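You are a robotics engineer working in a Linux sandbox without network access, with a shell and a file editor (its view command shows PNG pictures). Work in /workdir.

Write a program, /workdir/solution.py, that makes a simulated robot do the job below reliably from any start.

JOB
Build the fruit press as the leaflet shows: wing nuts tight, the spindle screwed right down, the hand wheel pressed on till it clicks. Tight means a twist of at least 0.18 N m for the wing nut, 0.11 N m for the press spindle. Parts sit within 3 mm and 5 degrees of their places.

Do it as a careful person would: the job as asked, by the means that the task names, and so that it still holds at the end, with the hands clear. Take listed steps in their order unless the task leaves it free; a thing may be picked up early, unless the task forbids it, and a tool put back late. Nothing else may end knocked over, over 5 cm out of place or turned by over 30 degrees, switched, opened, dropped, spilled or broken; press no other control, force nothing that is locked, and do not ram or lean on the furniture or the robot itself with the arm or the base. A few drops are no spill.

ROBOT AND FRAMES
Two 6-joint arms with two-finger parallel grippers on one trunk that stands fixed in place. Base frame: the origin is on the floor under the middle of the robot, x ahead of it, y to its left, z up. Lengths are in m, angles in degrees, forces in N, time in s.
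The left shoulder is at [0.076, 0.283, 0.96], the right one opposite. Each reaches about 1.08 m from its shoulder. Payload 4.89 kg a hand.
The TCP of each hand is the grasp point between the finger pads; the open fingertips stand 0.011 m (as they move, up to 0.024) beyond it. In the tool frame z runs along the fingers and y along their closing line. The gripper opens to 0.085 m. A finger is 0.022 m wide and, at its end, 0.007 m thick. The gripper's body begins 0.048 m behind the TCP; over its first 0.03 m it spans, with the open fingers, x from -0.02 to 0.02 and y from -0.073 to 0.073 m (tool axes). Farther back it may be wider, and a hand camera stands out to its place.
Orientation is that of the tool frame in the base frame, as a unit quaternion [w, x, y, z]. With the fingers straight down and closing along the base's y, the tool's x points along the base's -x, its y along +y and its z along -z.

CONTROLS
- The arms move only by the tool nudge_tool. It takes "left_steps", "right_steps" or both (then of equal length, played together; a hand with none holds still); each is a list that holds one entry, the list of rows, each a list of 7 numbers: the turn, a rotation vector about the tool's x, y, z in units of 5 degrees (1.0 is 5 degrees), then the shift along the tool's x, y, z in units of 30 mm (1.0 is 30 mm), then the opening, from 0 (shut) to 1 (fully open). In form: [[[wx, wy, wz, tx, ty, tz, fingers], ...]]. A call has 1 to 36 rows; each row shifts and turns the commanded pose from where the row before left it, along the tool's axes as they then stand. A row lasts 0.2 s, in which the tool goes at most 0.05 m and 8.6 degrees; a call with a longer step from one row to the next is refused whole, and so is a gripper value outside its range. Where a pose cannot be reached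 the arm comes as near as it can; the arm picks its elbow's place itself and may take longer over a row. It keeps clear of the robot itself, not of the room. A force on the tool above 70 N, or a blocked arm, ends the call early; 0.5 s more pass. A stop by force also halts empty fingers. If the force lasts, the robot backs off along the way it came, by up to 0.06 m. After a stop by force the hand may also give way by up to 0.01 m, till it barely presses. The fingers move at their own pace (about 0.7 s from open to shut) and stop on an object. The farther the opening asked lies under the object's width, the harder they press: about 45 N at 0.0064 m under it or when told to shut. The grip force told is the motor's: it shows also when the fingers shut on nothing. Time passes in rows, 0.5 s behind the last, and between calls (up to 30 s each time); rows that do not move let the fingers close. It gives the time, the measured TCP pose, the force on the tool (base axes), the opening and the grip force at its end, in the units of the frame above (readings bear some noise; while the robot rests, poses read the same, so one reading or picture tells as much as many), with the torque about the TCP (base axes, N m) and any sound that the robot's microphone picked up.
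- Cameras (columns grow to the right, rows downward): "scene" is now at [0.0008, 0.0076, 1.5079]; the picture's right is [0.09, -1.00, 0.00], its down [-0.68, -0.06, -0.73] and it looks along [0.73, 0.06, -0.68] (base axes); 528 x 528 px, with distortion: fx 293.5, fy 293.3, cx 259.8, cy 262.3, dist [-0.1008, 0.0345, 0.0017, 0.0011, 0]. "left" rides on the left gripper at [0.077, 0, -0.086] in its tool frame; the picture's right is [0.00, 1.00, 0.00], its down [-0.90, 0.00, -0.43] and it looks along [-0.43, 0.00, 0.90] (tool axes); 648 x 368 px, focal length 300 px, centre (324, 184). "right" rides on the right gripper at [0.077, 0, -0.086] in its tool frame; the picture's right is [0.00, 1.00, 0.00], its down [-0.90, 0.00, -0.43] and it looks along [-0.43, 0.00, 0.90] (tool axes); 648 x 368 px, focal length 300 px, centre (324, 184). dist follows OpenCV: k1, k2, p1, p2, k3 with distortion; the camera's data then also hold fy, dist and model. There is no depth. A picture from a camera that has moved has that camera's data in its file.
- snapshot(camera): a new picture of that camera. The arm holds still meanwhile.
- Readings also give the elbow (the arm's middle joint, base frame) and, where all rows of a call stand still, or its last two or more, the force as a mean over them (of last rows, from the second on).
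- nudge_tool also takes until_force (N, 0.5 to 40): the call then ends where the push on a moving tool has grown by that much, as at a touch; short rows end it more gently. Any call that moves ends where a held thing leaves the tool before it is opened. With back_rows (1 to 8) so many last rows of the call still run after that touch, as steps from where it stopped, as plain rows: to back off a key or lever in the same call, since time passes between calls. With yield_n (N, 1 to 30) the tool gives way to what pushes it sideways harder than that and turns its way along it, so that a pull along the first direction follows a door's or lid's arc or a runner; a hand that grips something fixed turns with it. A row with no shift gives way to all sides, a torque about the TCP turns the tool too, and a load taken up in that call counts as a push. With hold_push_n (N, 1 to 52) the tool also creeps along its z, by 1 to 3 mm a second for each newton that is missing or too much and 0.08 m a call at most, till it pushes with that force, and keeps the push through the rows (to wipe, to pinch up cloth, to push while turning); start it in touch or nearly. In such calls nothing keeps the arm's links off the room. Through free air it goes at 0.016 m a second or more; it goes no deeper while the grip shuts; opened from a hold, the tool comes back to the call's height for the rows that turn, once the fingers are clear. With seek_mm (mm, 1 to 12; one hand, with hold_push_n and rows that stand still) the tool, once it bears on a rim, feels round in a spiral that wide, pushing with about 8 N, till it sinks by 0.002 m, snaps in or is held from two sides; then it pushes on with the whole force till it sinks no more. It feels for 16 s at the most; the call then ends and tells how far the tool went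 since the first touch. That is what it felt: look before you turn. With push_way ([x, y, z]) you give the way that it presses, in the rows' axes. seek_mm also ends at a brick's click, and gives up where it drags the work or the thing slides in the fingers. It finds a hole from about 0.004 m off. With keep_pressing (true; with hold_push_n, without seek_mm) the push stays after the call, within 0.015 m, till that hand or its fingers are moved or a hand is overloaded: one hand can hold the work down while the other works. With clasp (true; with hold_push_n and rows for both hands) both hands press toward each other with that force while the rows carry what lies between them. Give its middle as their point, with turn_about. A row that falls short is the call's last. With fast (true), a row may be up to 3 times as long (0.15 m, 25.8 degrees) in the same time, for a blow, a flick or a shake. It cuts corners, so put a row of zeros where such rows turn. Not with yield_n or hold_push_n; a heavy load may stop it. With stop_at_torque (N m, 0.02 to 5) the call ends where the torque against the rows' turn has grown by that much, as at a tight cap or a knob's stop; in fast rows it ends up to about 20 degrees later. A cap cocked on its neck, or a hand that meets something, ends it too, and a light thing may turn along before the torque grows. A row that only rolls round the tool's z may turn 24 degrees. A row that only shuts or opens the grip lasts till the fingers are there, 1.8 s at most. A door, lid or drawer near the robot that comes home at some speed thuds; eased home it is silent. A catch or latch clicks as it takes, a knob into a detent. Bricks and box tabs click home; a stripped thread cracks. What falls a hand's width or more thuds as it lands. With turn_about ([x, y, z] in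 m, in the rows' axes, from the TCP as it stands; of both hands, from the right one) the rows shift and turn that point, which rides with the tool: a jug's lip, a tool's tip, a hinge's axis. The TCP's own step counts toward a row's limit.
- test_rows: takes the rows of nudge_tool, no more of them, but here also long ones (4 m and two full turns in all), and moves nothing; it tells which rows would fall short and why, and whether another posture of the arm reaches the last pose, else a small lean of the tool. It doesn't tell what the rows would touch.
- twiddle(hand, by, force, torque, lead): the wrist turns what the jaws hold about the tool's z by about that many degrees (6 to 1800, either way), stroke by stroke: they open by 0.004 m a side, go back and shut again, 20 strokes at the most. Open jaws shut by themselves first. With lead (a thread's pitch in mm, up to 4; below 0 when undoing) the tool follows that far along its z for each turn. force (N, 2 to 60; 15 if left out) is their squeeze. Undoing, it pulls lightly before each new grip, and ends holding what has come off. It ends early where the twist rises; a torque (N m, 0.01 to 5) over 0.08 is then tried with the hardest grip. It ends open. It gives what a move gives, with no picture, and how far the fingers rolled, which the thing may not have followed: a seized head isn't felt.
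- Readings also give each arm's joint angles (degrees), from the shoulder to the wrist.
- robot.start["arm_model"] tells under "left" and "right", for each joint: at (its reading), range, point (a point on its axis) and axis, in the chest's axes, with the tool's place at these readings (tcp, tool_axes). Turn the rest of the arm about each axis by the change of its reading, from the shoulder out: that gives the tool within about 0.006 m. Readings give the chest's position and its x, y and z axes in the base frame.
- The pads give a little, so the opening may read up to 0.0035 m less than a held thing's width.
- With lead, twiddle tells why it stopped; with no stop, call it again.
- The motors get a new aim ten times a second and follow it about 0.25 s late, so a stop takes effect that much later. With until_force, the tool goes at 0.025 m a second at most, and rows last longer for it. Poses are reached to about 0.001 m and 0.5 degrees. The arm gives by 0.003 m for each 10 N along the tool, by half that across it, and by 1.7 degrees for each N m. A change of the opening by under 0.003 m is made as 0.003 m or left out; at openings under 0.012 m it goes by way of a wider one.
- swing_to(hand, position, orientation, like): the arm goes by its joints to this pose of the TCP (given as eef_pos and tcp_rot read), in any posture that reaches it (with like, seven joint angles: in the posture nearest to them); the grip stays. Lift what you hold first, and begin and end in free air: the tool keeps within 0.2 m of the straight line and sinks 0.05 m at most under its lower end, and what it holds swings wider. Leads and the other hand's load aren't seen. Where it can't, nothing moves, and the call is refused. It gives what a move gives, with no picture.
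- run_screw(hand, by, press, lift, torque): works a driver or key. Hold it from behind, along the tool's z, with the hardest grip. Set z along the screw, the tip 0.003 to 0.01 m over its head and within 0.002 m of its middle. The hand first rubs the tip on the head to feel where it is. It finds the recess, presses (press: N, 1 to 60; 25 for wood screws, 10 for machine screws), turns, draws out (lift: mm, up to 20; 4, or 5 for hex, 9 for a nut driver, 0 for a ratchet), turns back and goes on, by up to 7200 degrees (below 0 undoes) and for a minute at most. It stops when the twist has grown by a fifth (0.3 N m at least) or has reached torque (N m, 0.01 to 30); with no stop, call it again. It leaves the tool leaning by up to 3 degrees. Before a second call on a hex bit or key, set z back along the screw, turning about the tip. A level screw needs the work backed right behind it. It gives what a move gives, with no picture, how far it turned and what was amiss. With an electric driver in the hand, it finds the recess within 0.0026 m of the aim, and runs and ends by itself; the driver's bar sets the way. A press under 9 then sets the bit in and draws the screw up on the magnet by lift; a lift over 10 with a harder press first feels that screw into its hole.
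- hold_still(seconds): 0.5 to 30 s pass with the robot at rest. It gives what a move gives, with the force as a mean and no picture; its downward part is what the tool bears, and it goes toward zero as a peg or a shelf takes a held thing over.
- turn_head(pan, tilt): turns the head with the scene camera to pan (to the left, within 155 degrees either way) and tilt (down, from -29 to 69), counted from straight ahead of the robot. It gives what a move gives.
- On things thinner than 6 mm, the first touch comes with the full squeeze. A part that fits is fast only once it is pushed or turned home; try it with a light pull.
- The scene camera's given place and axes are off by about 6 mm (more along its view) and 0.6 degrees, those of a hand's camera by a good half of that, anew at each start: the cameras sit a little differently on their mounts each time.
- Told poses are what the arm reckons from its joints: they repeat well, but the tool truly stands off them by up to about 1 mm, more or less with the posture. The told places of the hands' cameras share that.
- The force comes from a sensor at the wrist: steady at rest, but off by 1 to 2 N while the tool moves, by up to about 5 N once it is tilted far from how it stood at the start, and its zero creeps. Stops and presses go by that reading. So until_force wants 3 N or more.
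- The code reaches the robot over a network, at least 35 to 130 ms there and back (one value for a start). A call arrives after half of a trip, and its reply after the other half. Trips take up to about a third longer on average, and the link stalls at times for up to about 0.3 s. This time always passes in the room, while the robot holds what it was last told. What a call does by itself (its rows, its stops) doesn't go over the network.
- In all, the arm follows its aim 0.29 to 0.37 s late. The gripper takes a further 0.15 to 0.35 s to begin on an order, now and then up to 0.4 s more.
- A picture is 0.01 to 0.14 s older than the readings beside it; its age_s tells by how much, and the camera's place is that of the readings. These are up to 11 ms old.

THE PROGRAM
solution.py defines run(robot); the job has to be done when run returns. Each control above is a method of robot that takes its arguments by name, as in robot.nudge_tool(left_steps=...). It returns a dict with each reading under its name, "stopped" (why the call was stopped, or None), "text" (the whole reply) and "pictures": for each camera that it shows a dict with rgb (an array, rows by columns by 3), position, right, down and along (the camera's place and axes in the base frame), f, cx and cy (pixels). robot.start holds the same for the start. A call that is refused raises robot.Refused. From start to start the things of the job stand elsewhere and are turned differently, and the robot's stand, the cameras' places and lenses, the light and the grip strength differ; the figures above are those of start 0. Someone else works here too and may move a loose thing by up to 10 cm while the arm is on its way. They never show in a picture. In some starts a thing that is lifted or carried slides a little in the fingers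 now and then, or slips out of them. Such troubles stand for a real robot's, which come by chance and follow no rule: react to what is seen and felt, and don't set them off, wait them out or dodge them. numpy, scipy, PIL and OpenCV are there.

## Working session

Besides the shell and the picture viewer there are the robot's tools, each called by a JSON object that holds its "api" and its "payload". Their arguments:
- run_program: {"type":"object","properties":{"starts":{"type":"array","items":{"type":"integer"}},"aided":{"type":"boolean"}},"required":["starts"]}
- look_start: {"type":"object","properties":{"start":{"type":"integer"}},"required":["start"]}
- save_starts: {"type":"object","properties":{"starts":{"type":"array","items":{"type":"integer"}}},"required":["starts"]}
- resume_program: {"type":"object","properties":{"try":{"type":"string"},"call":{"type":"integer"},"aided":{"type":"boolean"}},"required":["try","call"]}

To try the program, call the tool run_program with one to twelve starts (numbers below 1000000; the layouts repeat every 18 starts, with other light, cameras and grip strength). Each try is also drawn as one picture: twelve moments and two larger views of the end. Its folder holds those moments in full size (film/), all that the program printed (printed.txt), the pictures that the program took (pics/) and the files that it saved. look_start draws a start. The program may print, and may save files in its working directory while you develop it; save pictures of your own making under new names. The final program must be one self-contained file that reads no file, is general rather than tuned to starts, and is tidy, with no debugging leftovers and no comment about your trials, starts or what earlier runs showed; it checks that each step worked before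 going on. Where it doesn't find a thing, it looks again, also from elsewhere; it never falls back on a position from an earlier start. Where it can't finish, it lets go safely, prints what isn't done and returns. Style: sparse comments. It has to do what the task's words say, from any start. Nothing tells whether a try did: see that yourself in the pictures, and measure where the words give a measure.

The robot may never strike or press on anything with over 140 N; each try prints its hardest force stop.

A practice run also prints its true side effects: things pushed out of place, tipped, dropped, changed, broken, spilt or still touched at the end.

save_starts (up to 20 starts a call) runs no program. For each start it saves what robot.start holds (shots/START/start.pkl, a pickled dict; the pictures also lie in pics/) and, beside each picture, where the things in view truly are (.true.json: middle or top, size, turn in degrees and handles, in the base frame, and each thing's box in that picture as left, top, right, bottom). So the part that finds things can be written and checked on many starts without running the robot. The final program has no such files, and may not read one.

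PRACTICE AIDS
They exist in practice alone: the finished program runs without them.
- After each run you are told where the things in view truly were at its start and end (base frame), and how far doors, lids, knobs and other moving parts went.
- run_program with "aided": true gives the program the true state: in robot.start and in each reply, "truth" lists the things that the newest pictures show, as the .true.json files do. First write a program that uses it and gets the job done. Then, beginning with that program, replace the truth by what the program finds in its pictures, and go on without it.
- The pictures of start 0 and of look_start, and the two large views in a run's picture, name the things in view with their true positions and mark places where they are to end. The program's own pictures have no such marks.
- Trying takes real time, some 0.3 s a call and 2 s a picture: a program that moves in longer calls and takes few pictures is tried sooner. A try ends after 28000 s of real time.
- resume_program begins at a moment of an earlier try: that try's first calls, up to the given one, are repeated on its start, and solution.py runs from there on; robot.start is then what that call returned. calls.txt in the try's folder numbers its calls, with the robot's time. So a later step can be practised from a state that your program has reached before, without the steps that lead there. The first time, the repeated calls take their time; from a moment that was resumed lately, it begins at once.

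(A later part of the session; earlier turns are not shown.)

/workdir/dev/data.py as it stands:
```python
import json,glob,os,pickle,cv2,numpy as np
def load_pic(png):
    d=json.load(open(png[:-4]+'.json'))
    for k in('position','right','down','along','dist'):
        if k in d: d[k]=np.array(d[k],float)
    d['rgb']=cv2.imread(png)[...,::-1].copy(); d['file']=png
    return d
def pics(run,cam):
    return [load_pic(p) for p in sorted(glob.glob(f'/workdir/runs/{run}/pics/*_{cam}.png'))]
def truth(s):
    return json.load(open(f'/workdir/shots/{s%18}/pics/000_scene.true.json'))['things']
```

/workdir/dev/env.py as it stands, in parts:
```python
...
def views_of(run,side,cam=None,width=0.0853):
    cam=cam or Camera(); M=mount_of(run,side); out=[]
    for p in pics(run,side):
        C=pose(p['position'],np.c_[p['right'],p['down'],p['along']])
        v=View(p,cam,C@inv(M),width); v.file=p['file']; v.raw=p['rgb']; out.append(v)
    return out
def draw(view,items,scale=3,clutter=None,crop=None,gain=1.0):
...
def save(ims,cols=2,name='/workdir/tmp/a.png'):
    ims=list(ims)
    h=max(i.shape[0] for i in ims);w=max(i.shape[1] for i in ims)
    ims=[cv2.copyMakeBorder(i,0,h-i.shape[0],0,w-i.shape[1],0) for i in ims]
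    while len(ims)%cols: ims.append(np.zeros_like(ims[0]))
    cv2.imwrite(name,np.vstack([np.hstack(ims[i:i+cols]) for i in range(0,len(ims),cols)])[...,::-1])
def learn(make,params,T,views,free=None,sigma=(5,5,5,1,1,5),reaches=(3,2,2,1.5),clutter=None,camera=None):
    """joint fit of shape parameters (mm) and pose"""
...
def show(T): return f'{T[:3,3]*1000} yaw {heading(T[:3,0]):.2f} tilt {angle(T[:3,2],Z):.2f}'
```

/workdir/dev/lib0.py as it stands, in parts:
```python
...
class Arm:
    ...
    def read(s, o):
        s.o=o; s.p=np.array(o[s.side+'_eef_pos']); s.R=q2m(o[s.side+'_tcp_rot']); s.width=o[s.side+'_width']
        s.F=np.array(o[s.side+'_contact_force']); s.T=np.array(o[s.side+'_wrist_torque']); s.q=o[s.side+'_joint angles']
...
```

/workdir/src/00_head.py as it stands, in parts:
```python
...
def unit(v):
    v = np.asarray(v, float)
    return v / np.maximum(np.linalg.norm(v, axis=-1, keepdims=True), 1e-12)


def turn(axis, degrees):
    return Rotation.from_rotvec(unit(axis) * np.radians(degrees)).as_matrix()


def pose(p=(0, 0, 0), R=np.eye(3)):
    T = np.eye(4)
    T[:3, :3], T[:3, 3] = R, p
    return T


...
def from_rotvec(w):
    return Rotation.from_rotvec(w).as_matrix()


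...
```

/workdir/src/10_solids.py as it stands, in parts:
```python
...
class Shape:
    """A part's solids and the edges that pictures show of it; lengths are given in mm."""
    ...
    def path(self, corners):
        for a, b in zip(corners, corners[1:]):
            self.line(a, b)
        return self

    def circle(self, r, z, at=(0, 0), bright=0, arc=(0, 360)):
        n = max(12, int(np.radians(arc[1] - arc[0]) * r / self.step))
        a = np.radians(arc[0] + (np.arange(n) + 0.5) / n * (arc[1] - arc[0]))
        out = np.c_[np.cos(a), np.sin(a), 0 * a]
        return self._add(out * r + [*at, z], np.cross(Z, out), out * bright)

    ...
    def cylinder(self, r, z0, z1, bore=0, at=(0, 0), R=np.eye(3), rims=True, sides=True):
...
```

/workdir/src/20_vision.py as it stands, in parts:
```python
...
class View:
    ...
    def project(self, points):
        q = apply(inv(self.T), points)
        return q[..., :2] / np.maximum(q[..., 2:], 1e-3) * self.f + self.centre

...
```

View /workdir/tmp/a.png

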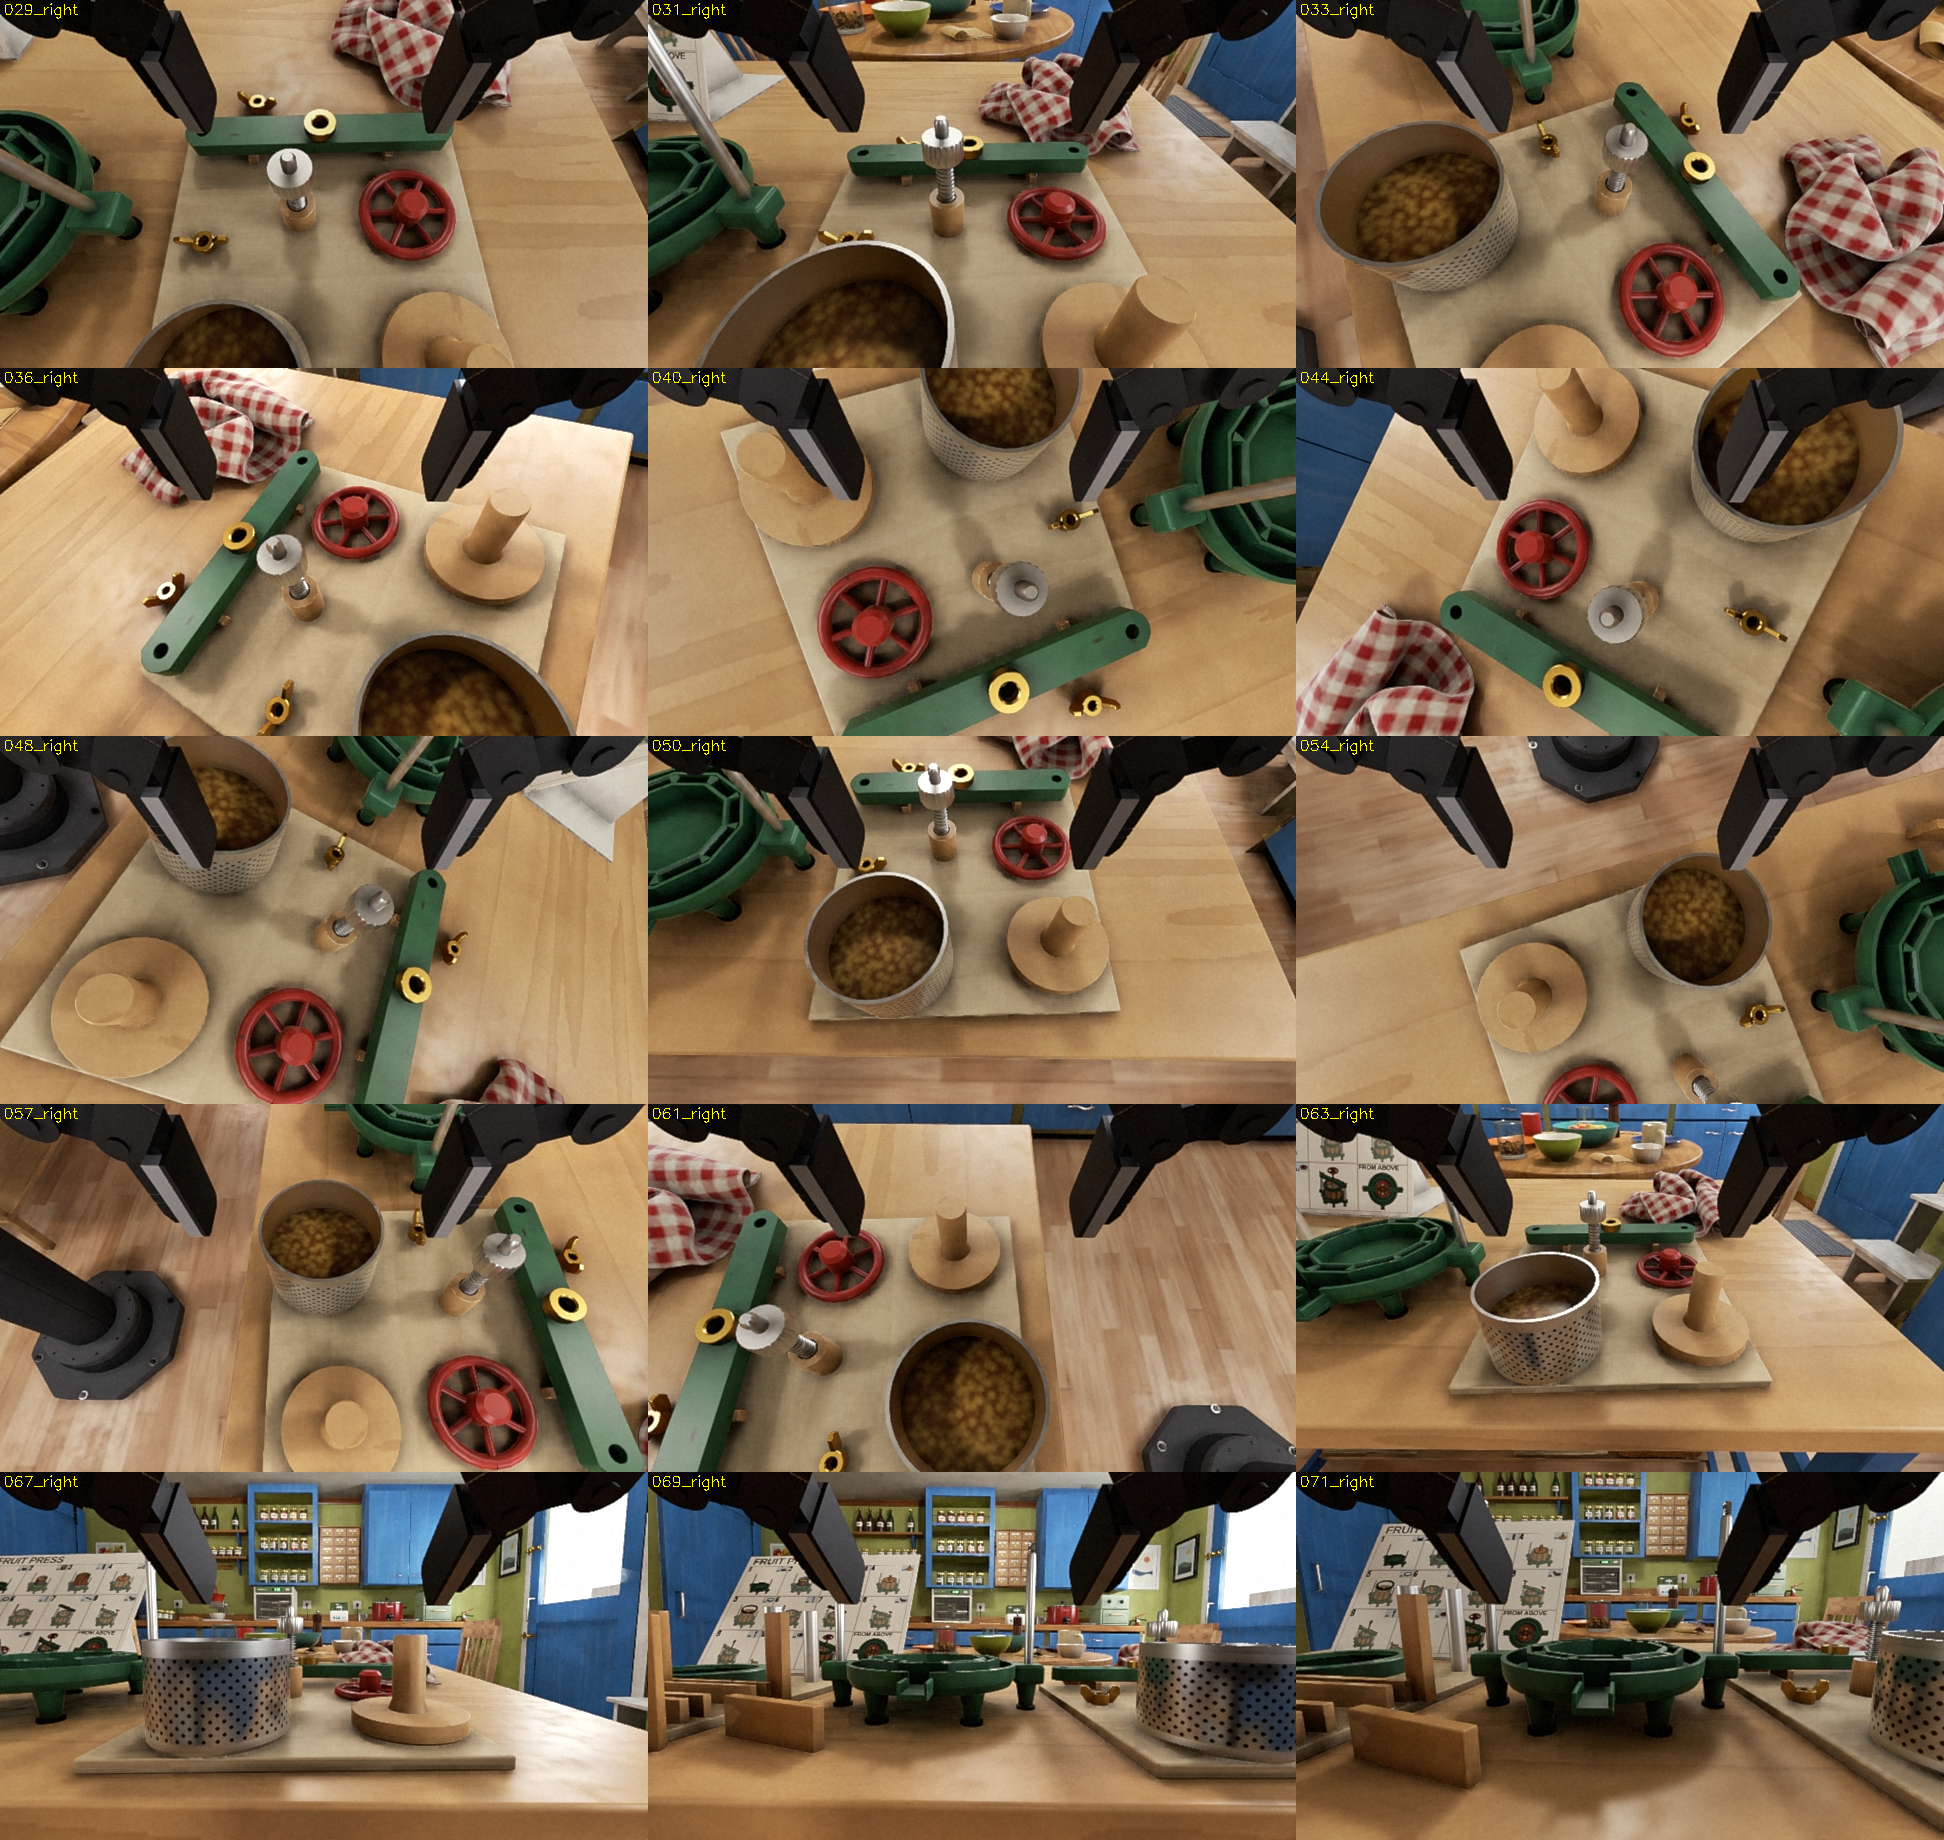

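View /workdir/tmp/b.png

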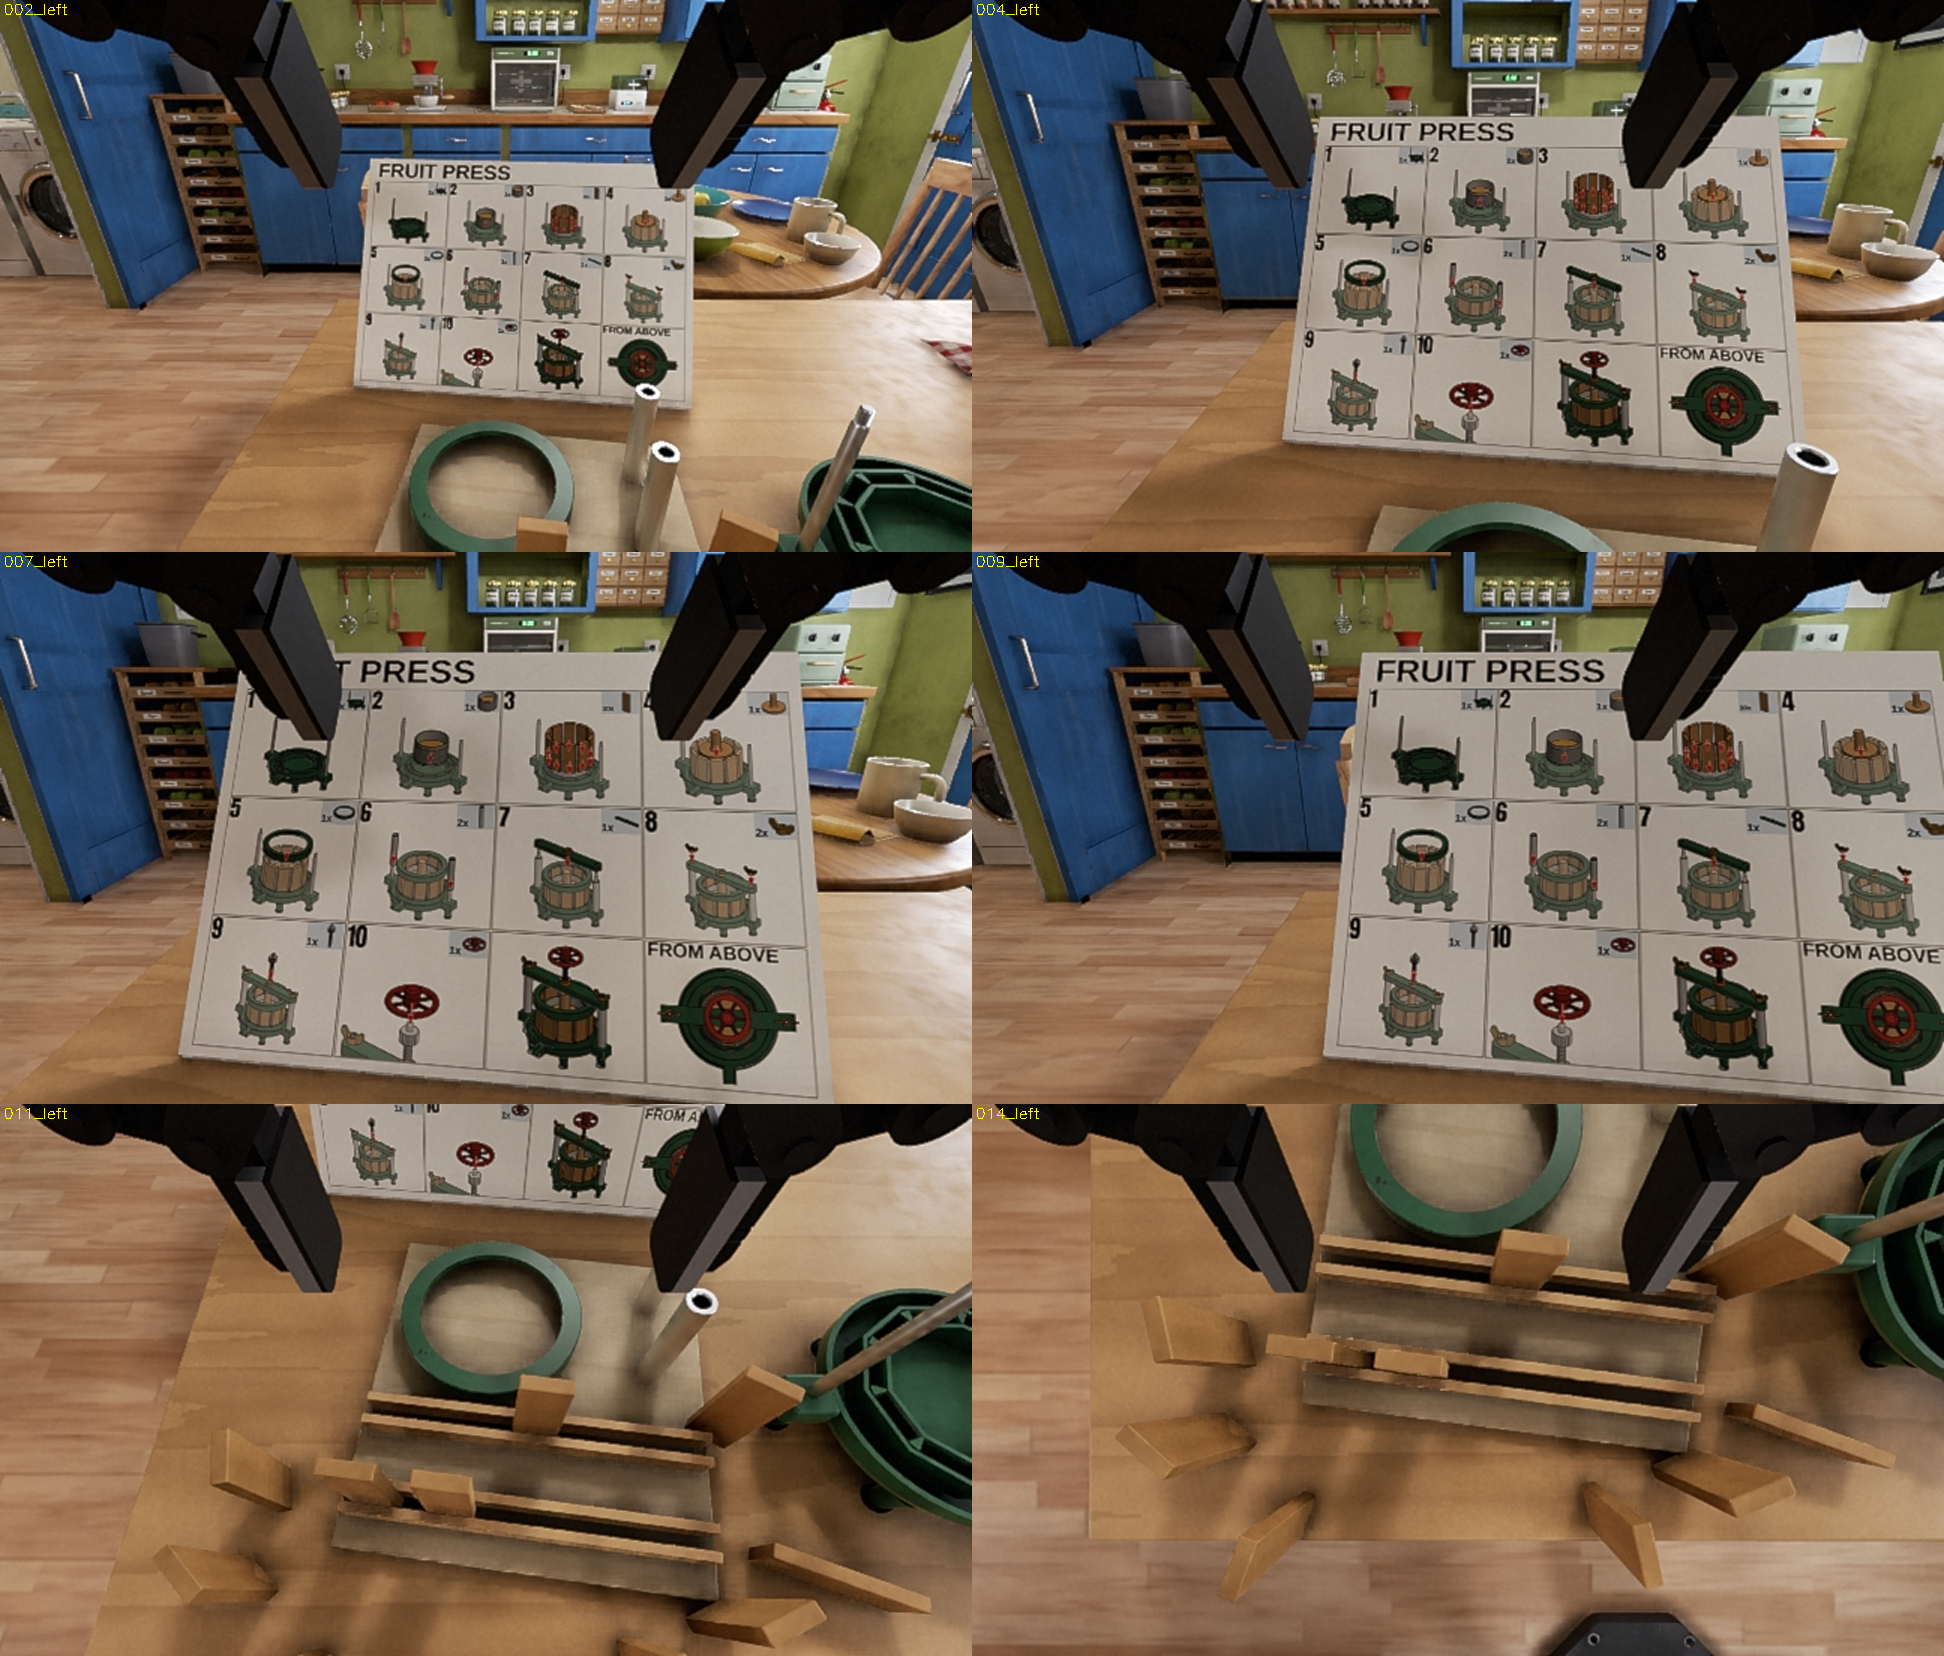

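```bash
cd /workdir && cat > tmp/m1.py <<'EOF'
exec(open('dev/env.py').read())
V=views_of('003_start0','right'); names=[v.file[-13:-10] for v in V]; print(names)
x=np.load('tmp/cal_003_start0_right.npy'); cam=V[0].camera; cam.fix=pose(x[:3],from_rotvec(x[3:])); print(x)
V=V[1:16]
def strainer(ro=51.,ri=48.,h=70.,band=60.):
    s=Shape(3); s.cylinder(ro,0,h,bore=ri,rims=False); s.circle(ro,h); s.circle(ri,h); s.circle(ro,0); s.cylinder(ri,0,30,rims=False,sides=False); return s
def plate(r=46.,t=14.,rs=14.,h=74.):
    s=Shape(3); s.cylinder(r,0,t); s.cylinder(rs,t,h); return s
import inspect
def P(f): return {k:v.default for k,v in inspect.signature(f).parameters.items()}
def bar(l=124.,w=16.,t=20.,hole=108.,rh=5.5,rb=13.,rbi=7.,h=28.,c=8.):
    s=Shape(3); s.box((-l,-w,0),(l,w,t),edges=False)
    for z in (0,t):
        s.path([(-l+c,-w,z),(l-c,-w,z),(l,-w+c,z),(l,w-c,z),(l-c,w,z),(-l+c,w,z),(-l,w-c,z),(-l,-w+c,z),(-l+c,-w,z)])
    for k in(-1,1): s.circle(rh,t,(k*hole,0),bright=1)
    s.cylinder(rb,t,h,bore=rbi,sides=False); return s
if __name__=='__main__':
    items=[]
    for f,T,free in[(strainer,pose([.73,-.165,.75]),['ro','ri','h']),(plate,pose([.747,-.31,.75]),None),(bar,pose([.932,-.219,.762],turn(Z,-88)),None)]:
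        F=fit(f(),T,V,(3,3,1,.01,.01,2)); print(show(F.T),F.score)
        p,F=learn(f,P(f),F.T,V,free,sigma=(3,3,.5,.01,.01,2),reaches=(5,3,2,2,1.5)); print(p,show(F.T),F.score); items.append((f(**p),F.T))
    save([draw(V[i],items,2) for i in (0,2,4,12)],2)
EOF
python3 tmp/m1.py
```

```text
['000', '029', '031', '033', '036', '040', '044', '048', '050', '054', '057', '061', '063', '067', '069', '071', '076', '079', '081', '085', '088']
[-0.003  -0.0004 -0.0018 -0.0001  0.0048 -0.0074]
[ 729.2418 -164.1916  750.11  ] yaw 0.00 tilt 0.00 0.6622621346607336
{'ro': 50.98, 'ri': 48.22, 'h': 69.12, 'band': 60.0} [ 729.2246 -164.151   750.9048] yaw 0.02 tilt 0.02 0.6943954707848738
[ 745.5105 -310.2222  749.6272] yaw -0.00 tilt 0.00 0.4399026784110396
{'r': 45.81, 't': 12.93, 'rs': 12.67, 'h': 73.72} [ 745.5964 -310.0406  750.6395] yaw 0.01 tilt 0.01 0.5821053788484724
[ 931.8666 -218.0959  759.1207] yaw -87.85 tilt 0.00 0.47993337570275646
{'l': 123.39, 'w': 15.9, 't': 17.36, 'hole': 108.3, 'rh': 5.41, 'rb': 14.31, 'rbi': 7.35, 'h': 27.29, 'c': 9.0} [ 931.6633 -217.8984  761.9499] yaw -87.86 tilt 0.01 0.6773323018034965
```

View /workdir/tmp/a.png

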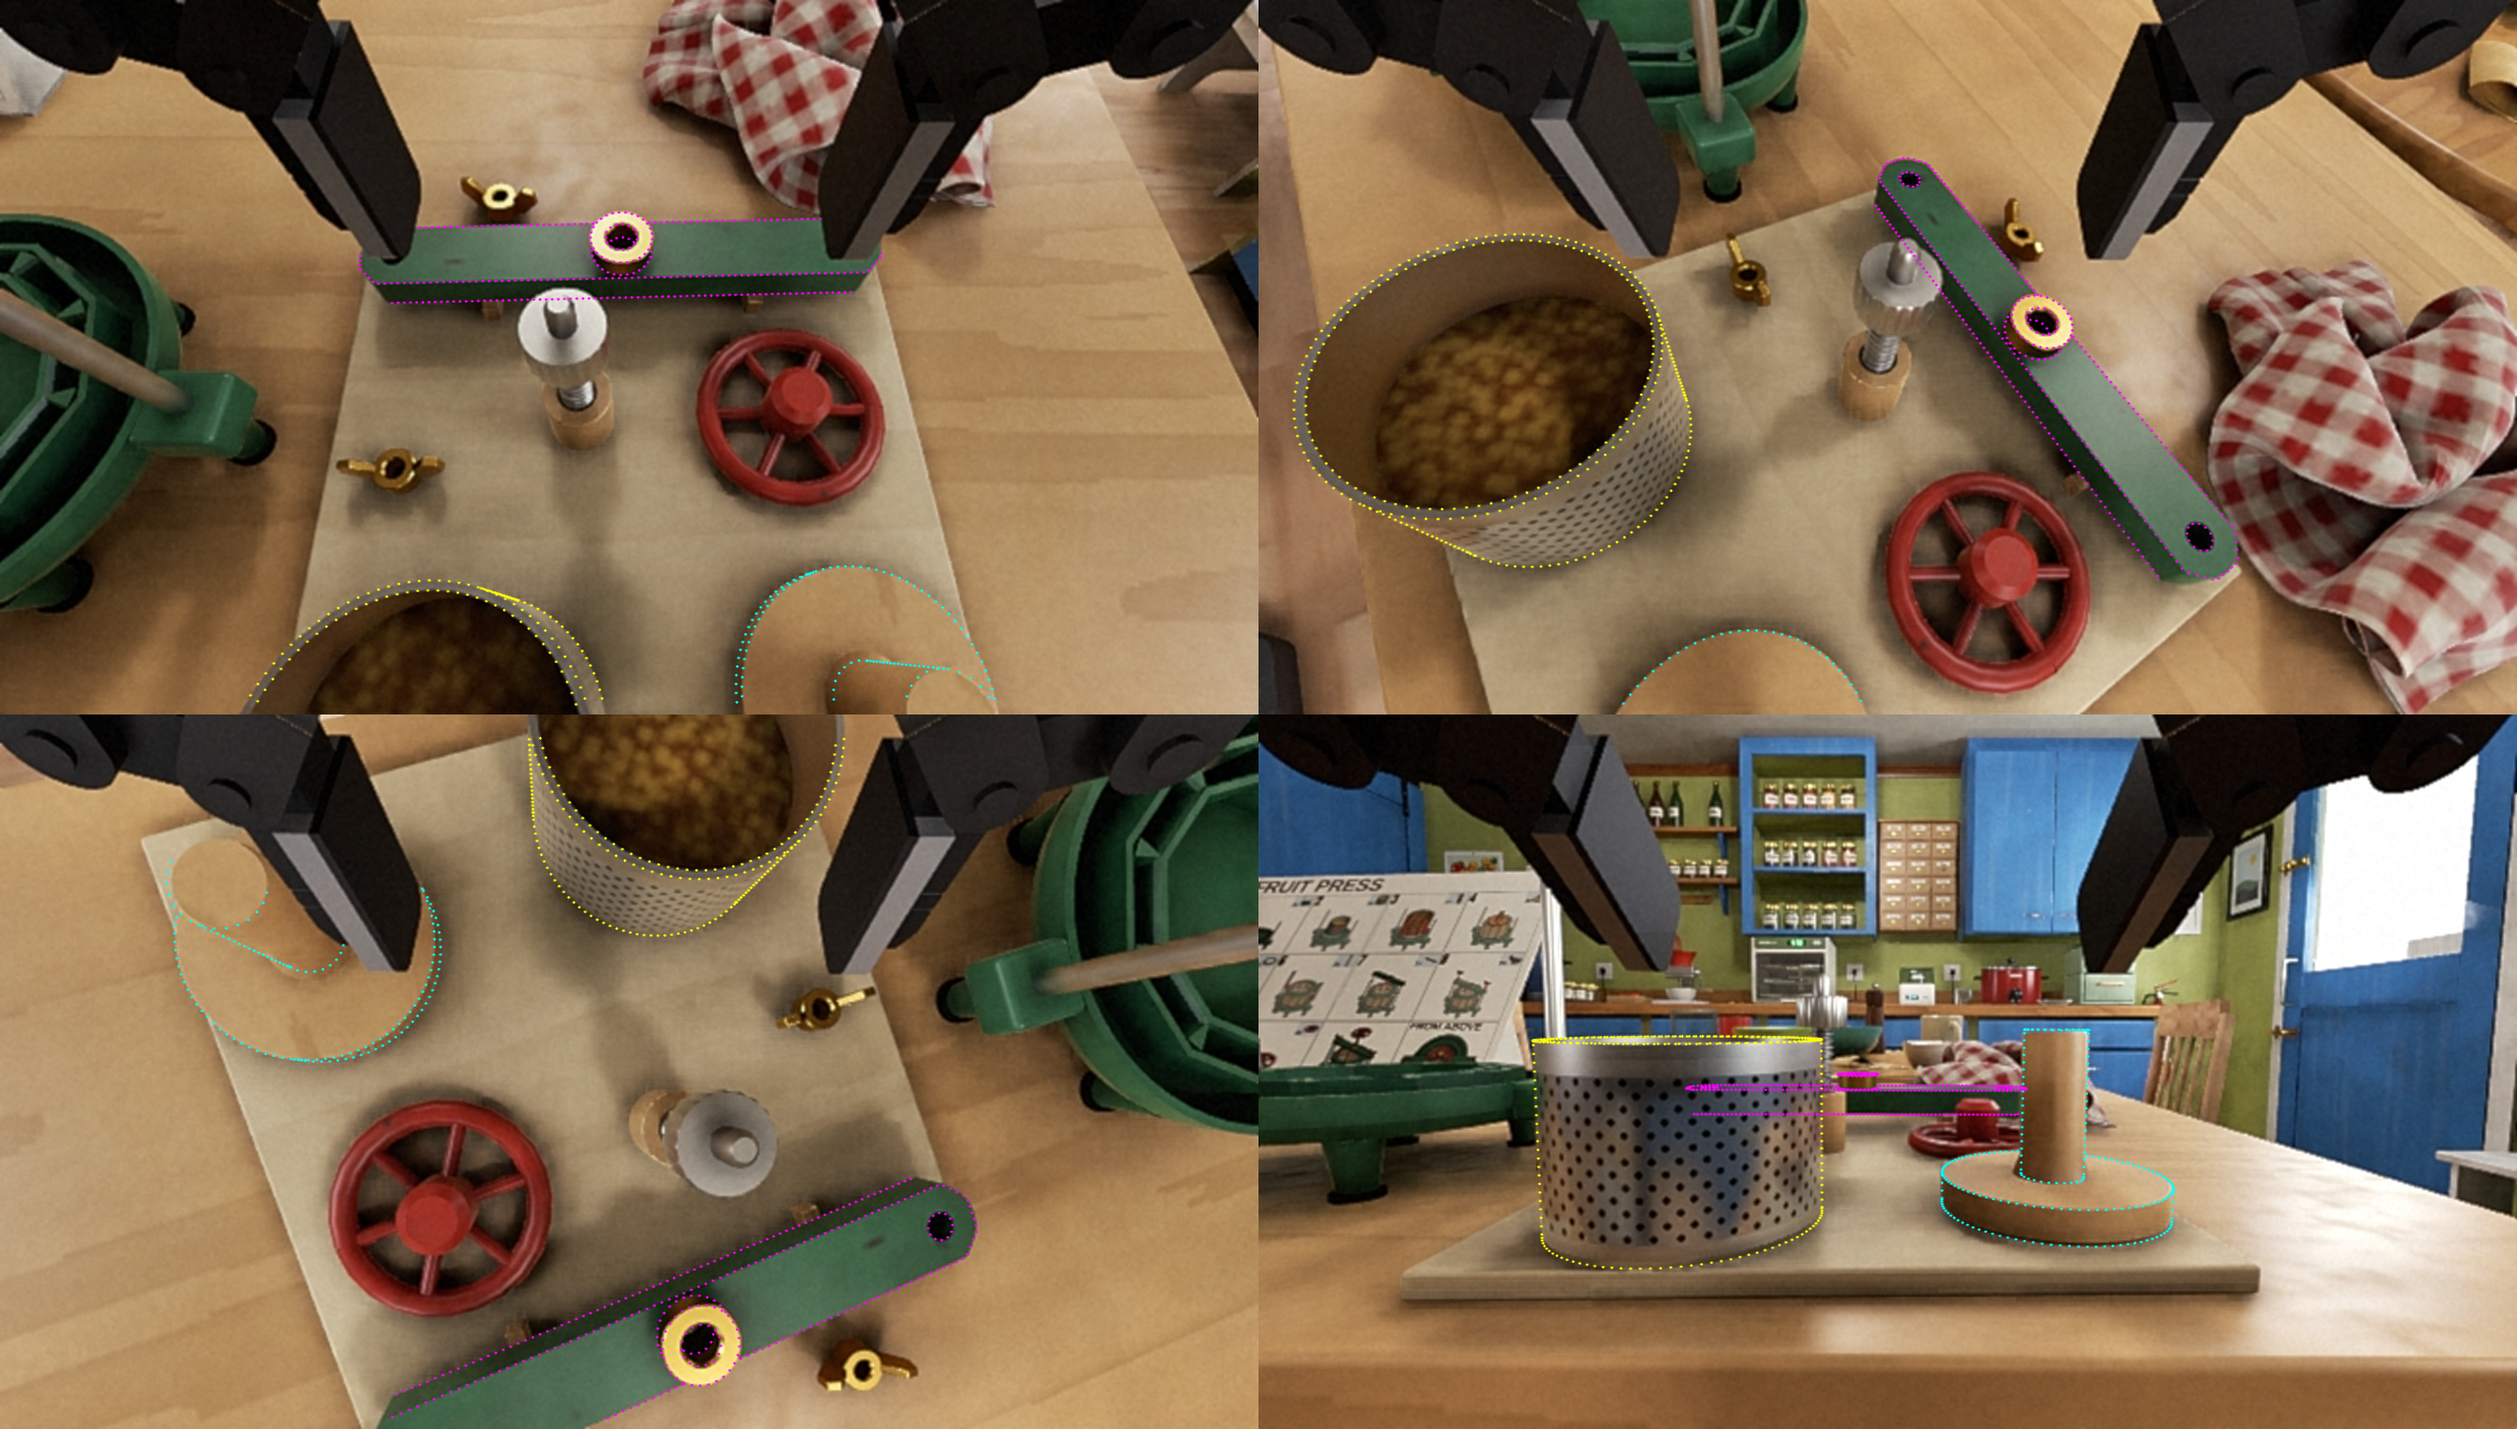

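```bash
cd /workdir && cat >> dev/env.py <<'EOF'
def ray_hit(v,uv,z):
    d=v.T[:3,:3]@np.r_[(np.array(uv,float)-v.centre)/v.f,1]; c=v.T[:3,3]; return c+d*(z-c[2])/d[2]
def triangulate(obs):
    A=np.zeros((3,3));b=np.zeros(3)
    for v,uv in obs:
        d=unit(v.T[:3,:3]@np.r_[(np.array(uv,float)-v.centre)/v.f,1]); M=np.eye(3)-np.outer(d,d); A+=M; b+=M@v.T[:3,3]
    return np.linalg.solve(A,b)
def plane(v,o,ex,ey,w,h,res=0.1,gain=1.0,step=5):
    """picture on the plane o + x ex + y ey, x in w, y in h (mm), with a grid"""
    xs=np.arange(w[0],w[1],res); ys=np.arange(h[1],h[0],-res)
    Pp=np.array(o)+(xs[None,:,None]*np.array(ex)+ys[:,None,None]*np.array(ey))*MM
    im=np.clip(cv2.remap(v.raw,v.project(Pp).astype('f4'),None,cv2.INTER_CUBIC)*gain,0,255).astype('u1')
    for gx in range(int(np.ceil(w[0]/step))*step,int(w[1]),step):
        for gy in range(int(np.ceil(h[0]/step))*step,int(h[1]),step):
            cv2.circle(im,(int((gx-w[0])/res),int((h[1]-gy)/res)),1,(0,255,255) if gx%10 or gy%10 else (255,0,255),-1)
    for gy in range(int(np.ceil(h[0]/10))*10,int(h[1]),10): cv2.putText(im,str(gy),(0,int((h[1]-gy)/res)+4),0,0.4,(255,255,0),1)
    for gx in range(int(np.ceil(w[0]/10))*10,int(w[1]),10): cv2.putText(im,str(gx),(int((gx-w[0])/res)-8,12),0,0.4,(255,255,0),1)
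    return im
def side(v,o,w,h,res=0.1,gain=1.0):
    d=unit((np.array(o)-v.T[:3,3])*[1,1,0]); return plane(v,o,np.cross(d,Z),Z,(-w,w),h,res,gain)
def flip(uv,s=1): return (647-uv[0]/s,367-uv[1]/s)
EOF
cat > tmp/m2.py <<'EOF'
exec(open('tmp/m1.py').read().split("if __name__")[0])
k=2592/2564
a=lambda x,y:flip((x*k%1296,y*k%736),2)
pin=triangulate([(V[0],a(570,307)),(V[2],a(1941,252)),(V[4],a(757,1170))]); print(pin)
hub=triangulate([(V[0],a(817,402)),(V[2],a(2047,569)),(V[4],a(438,1244))]); print(hub)
nut=triangulate([(V[0],a(403,477)),(V[2],a(1779,281)),(V[4],a(837,1028))]); print(nut)
def spindle(rc=15.,c0=85.,c1=105.,rp=4.5,h=120.,rs=6.5,ro=14.,ho=30.):
    s=Shape(2); s.cylinder(rc,c0,c1); s.cylinder(rp,c1,h); s.cylinder(rs,ho,c0,rims=False); s.cylinder(ro,0,ho); return s
T=pose([*pin[:2],.75]); h=(pin[2]-.75)*1000
p=P(spindle); p.update(h=h,c1=h-15,c0=h-35)
p,F=learn(spindle,p,T,V,sigma=(3,3,.01,.01,.01,.01),reaches=(7,5,3,2,2,1.5)); print(p,show(F.T),F.score)
save([side(V[i],F.T[:3,3],30,(-5,135),0.14) for i in (1,7,11,12,13,14)],6)
EOF
python3 tmp/m2.py
```

```text
['000', '029', '031', '033', '036', '040', '044', '048', '050', '054', '057', '061', '063', '067', '069', '071', '076', '079', '081', '085', '088']
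[-0.003  -0.0004 -0.0018 -0.0001  0.0048 -0.0074]
[ 0.8553 -0.2011  0.8567]
[ 0.8592 -0.2956  0.7793]
[ 0.83   -0.1207  0.7584]
{'rc': 14.28, 'c0': 74.21, 'c1': 91.99, 'rp': 4.84, 'h': 104.37, 'rs': 6.51, 'ro': 14.43, 'ho': 34.62} [ 855.8117 -200.7065  750.    ] yaw 0.00 tilt 0.03 0.5309896268456109
```

View /workdir/tmp/a.png

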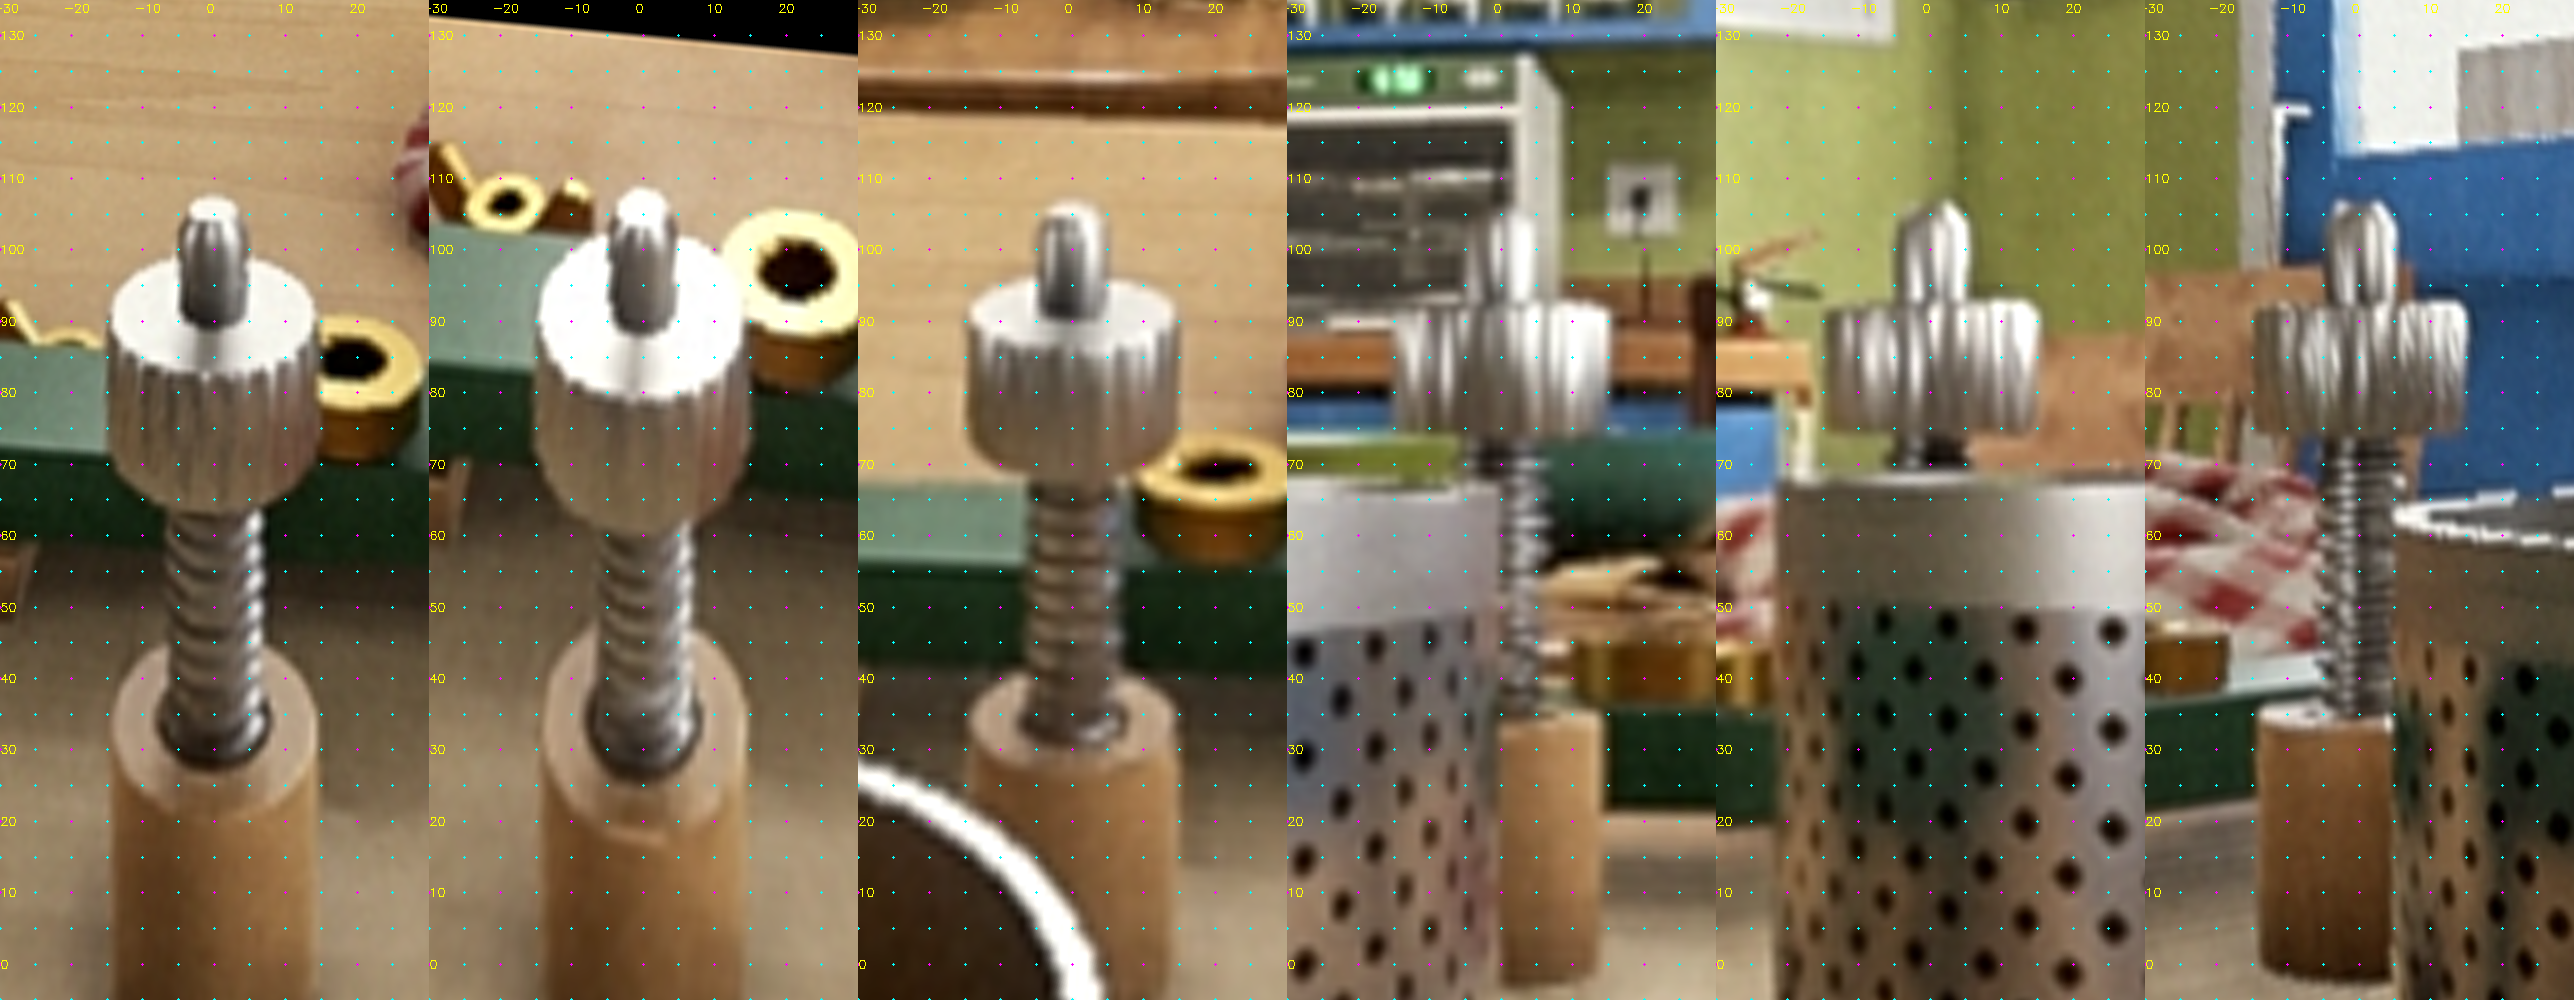

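```bash
cd /workdir && cat > tmp/m3.py <<'EOF'
exec(open('tmp/m1.py').read().split("if __name__")[0])
o=np.array([.8592,-.2956,.75]); n=np.array([.830,-.1207,.75])
ims=[side(V[i],o,45,(-15,45),0.14,1.3) for i in (11,12)]+[plane(V[i],o+[0,0,.005],X,Y,(-45,45),(-45,45),0.14,1.3) for i in (4,9)]
ims+=[side(V[i],n,30,(-10,35),0.093,1.3) for i in (13,14)]+[plane(V[i],n+[0,0,.01],X,Y,(-30,30),(-30,30),0.093,1.3) for i in (0,5)]
save(ims,4)
EOF
python3 tmp/m3.py
```

```text
['000', '029', '031', '033', '036', '040', '044', '048', '050', '054', '057', '061', '063', '067', '069', '071', '076', '079', '081', '085', '088']
[-0.003  -0.0004 -0.0018 -0.0001  0.0048 -0.0074]
```

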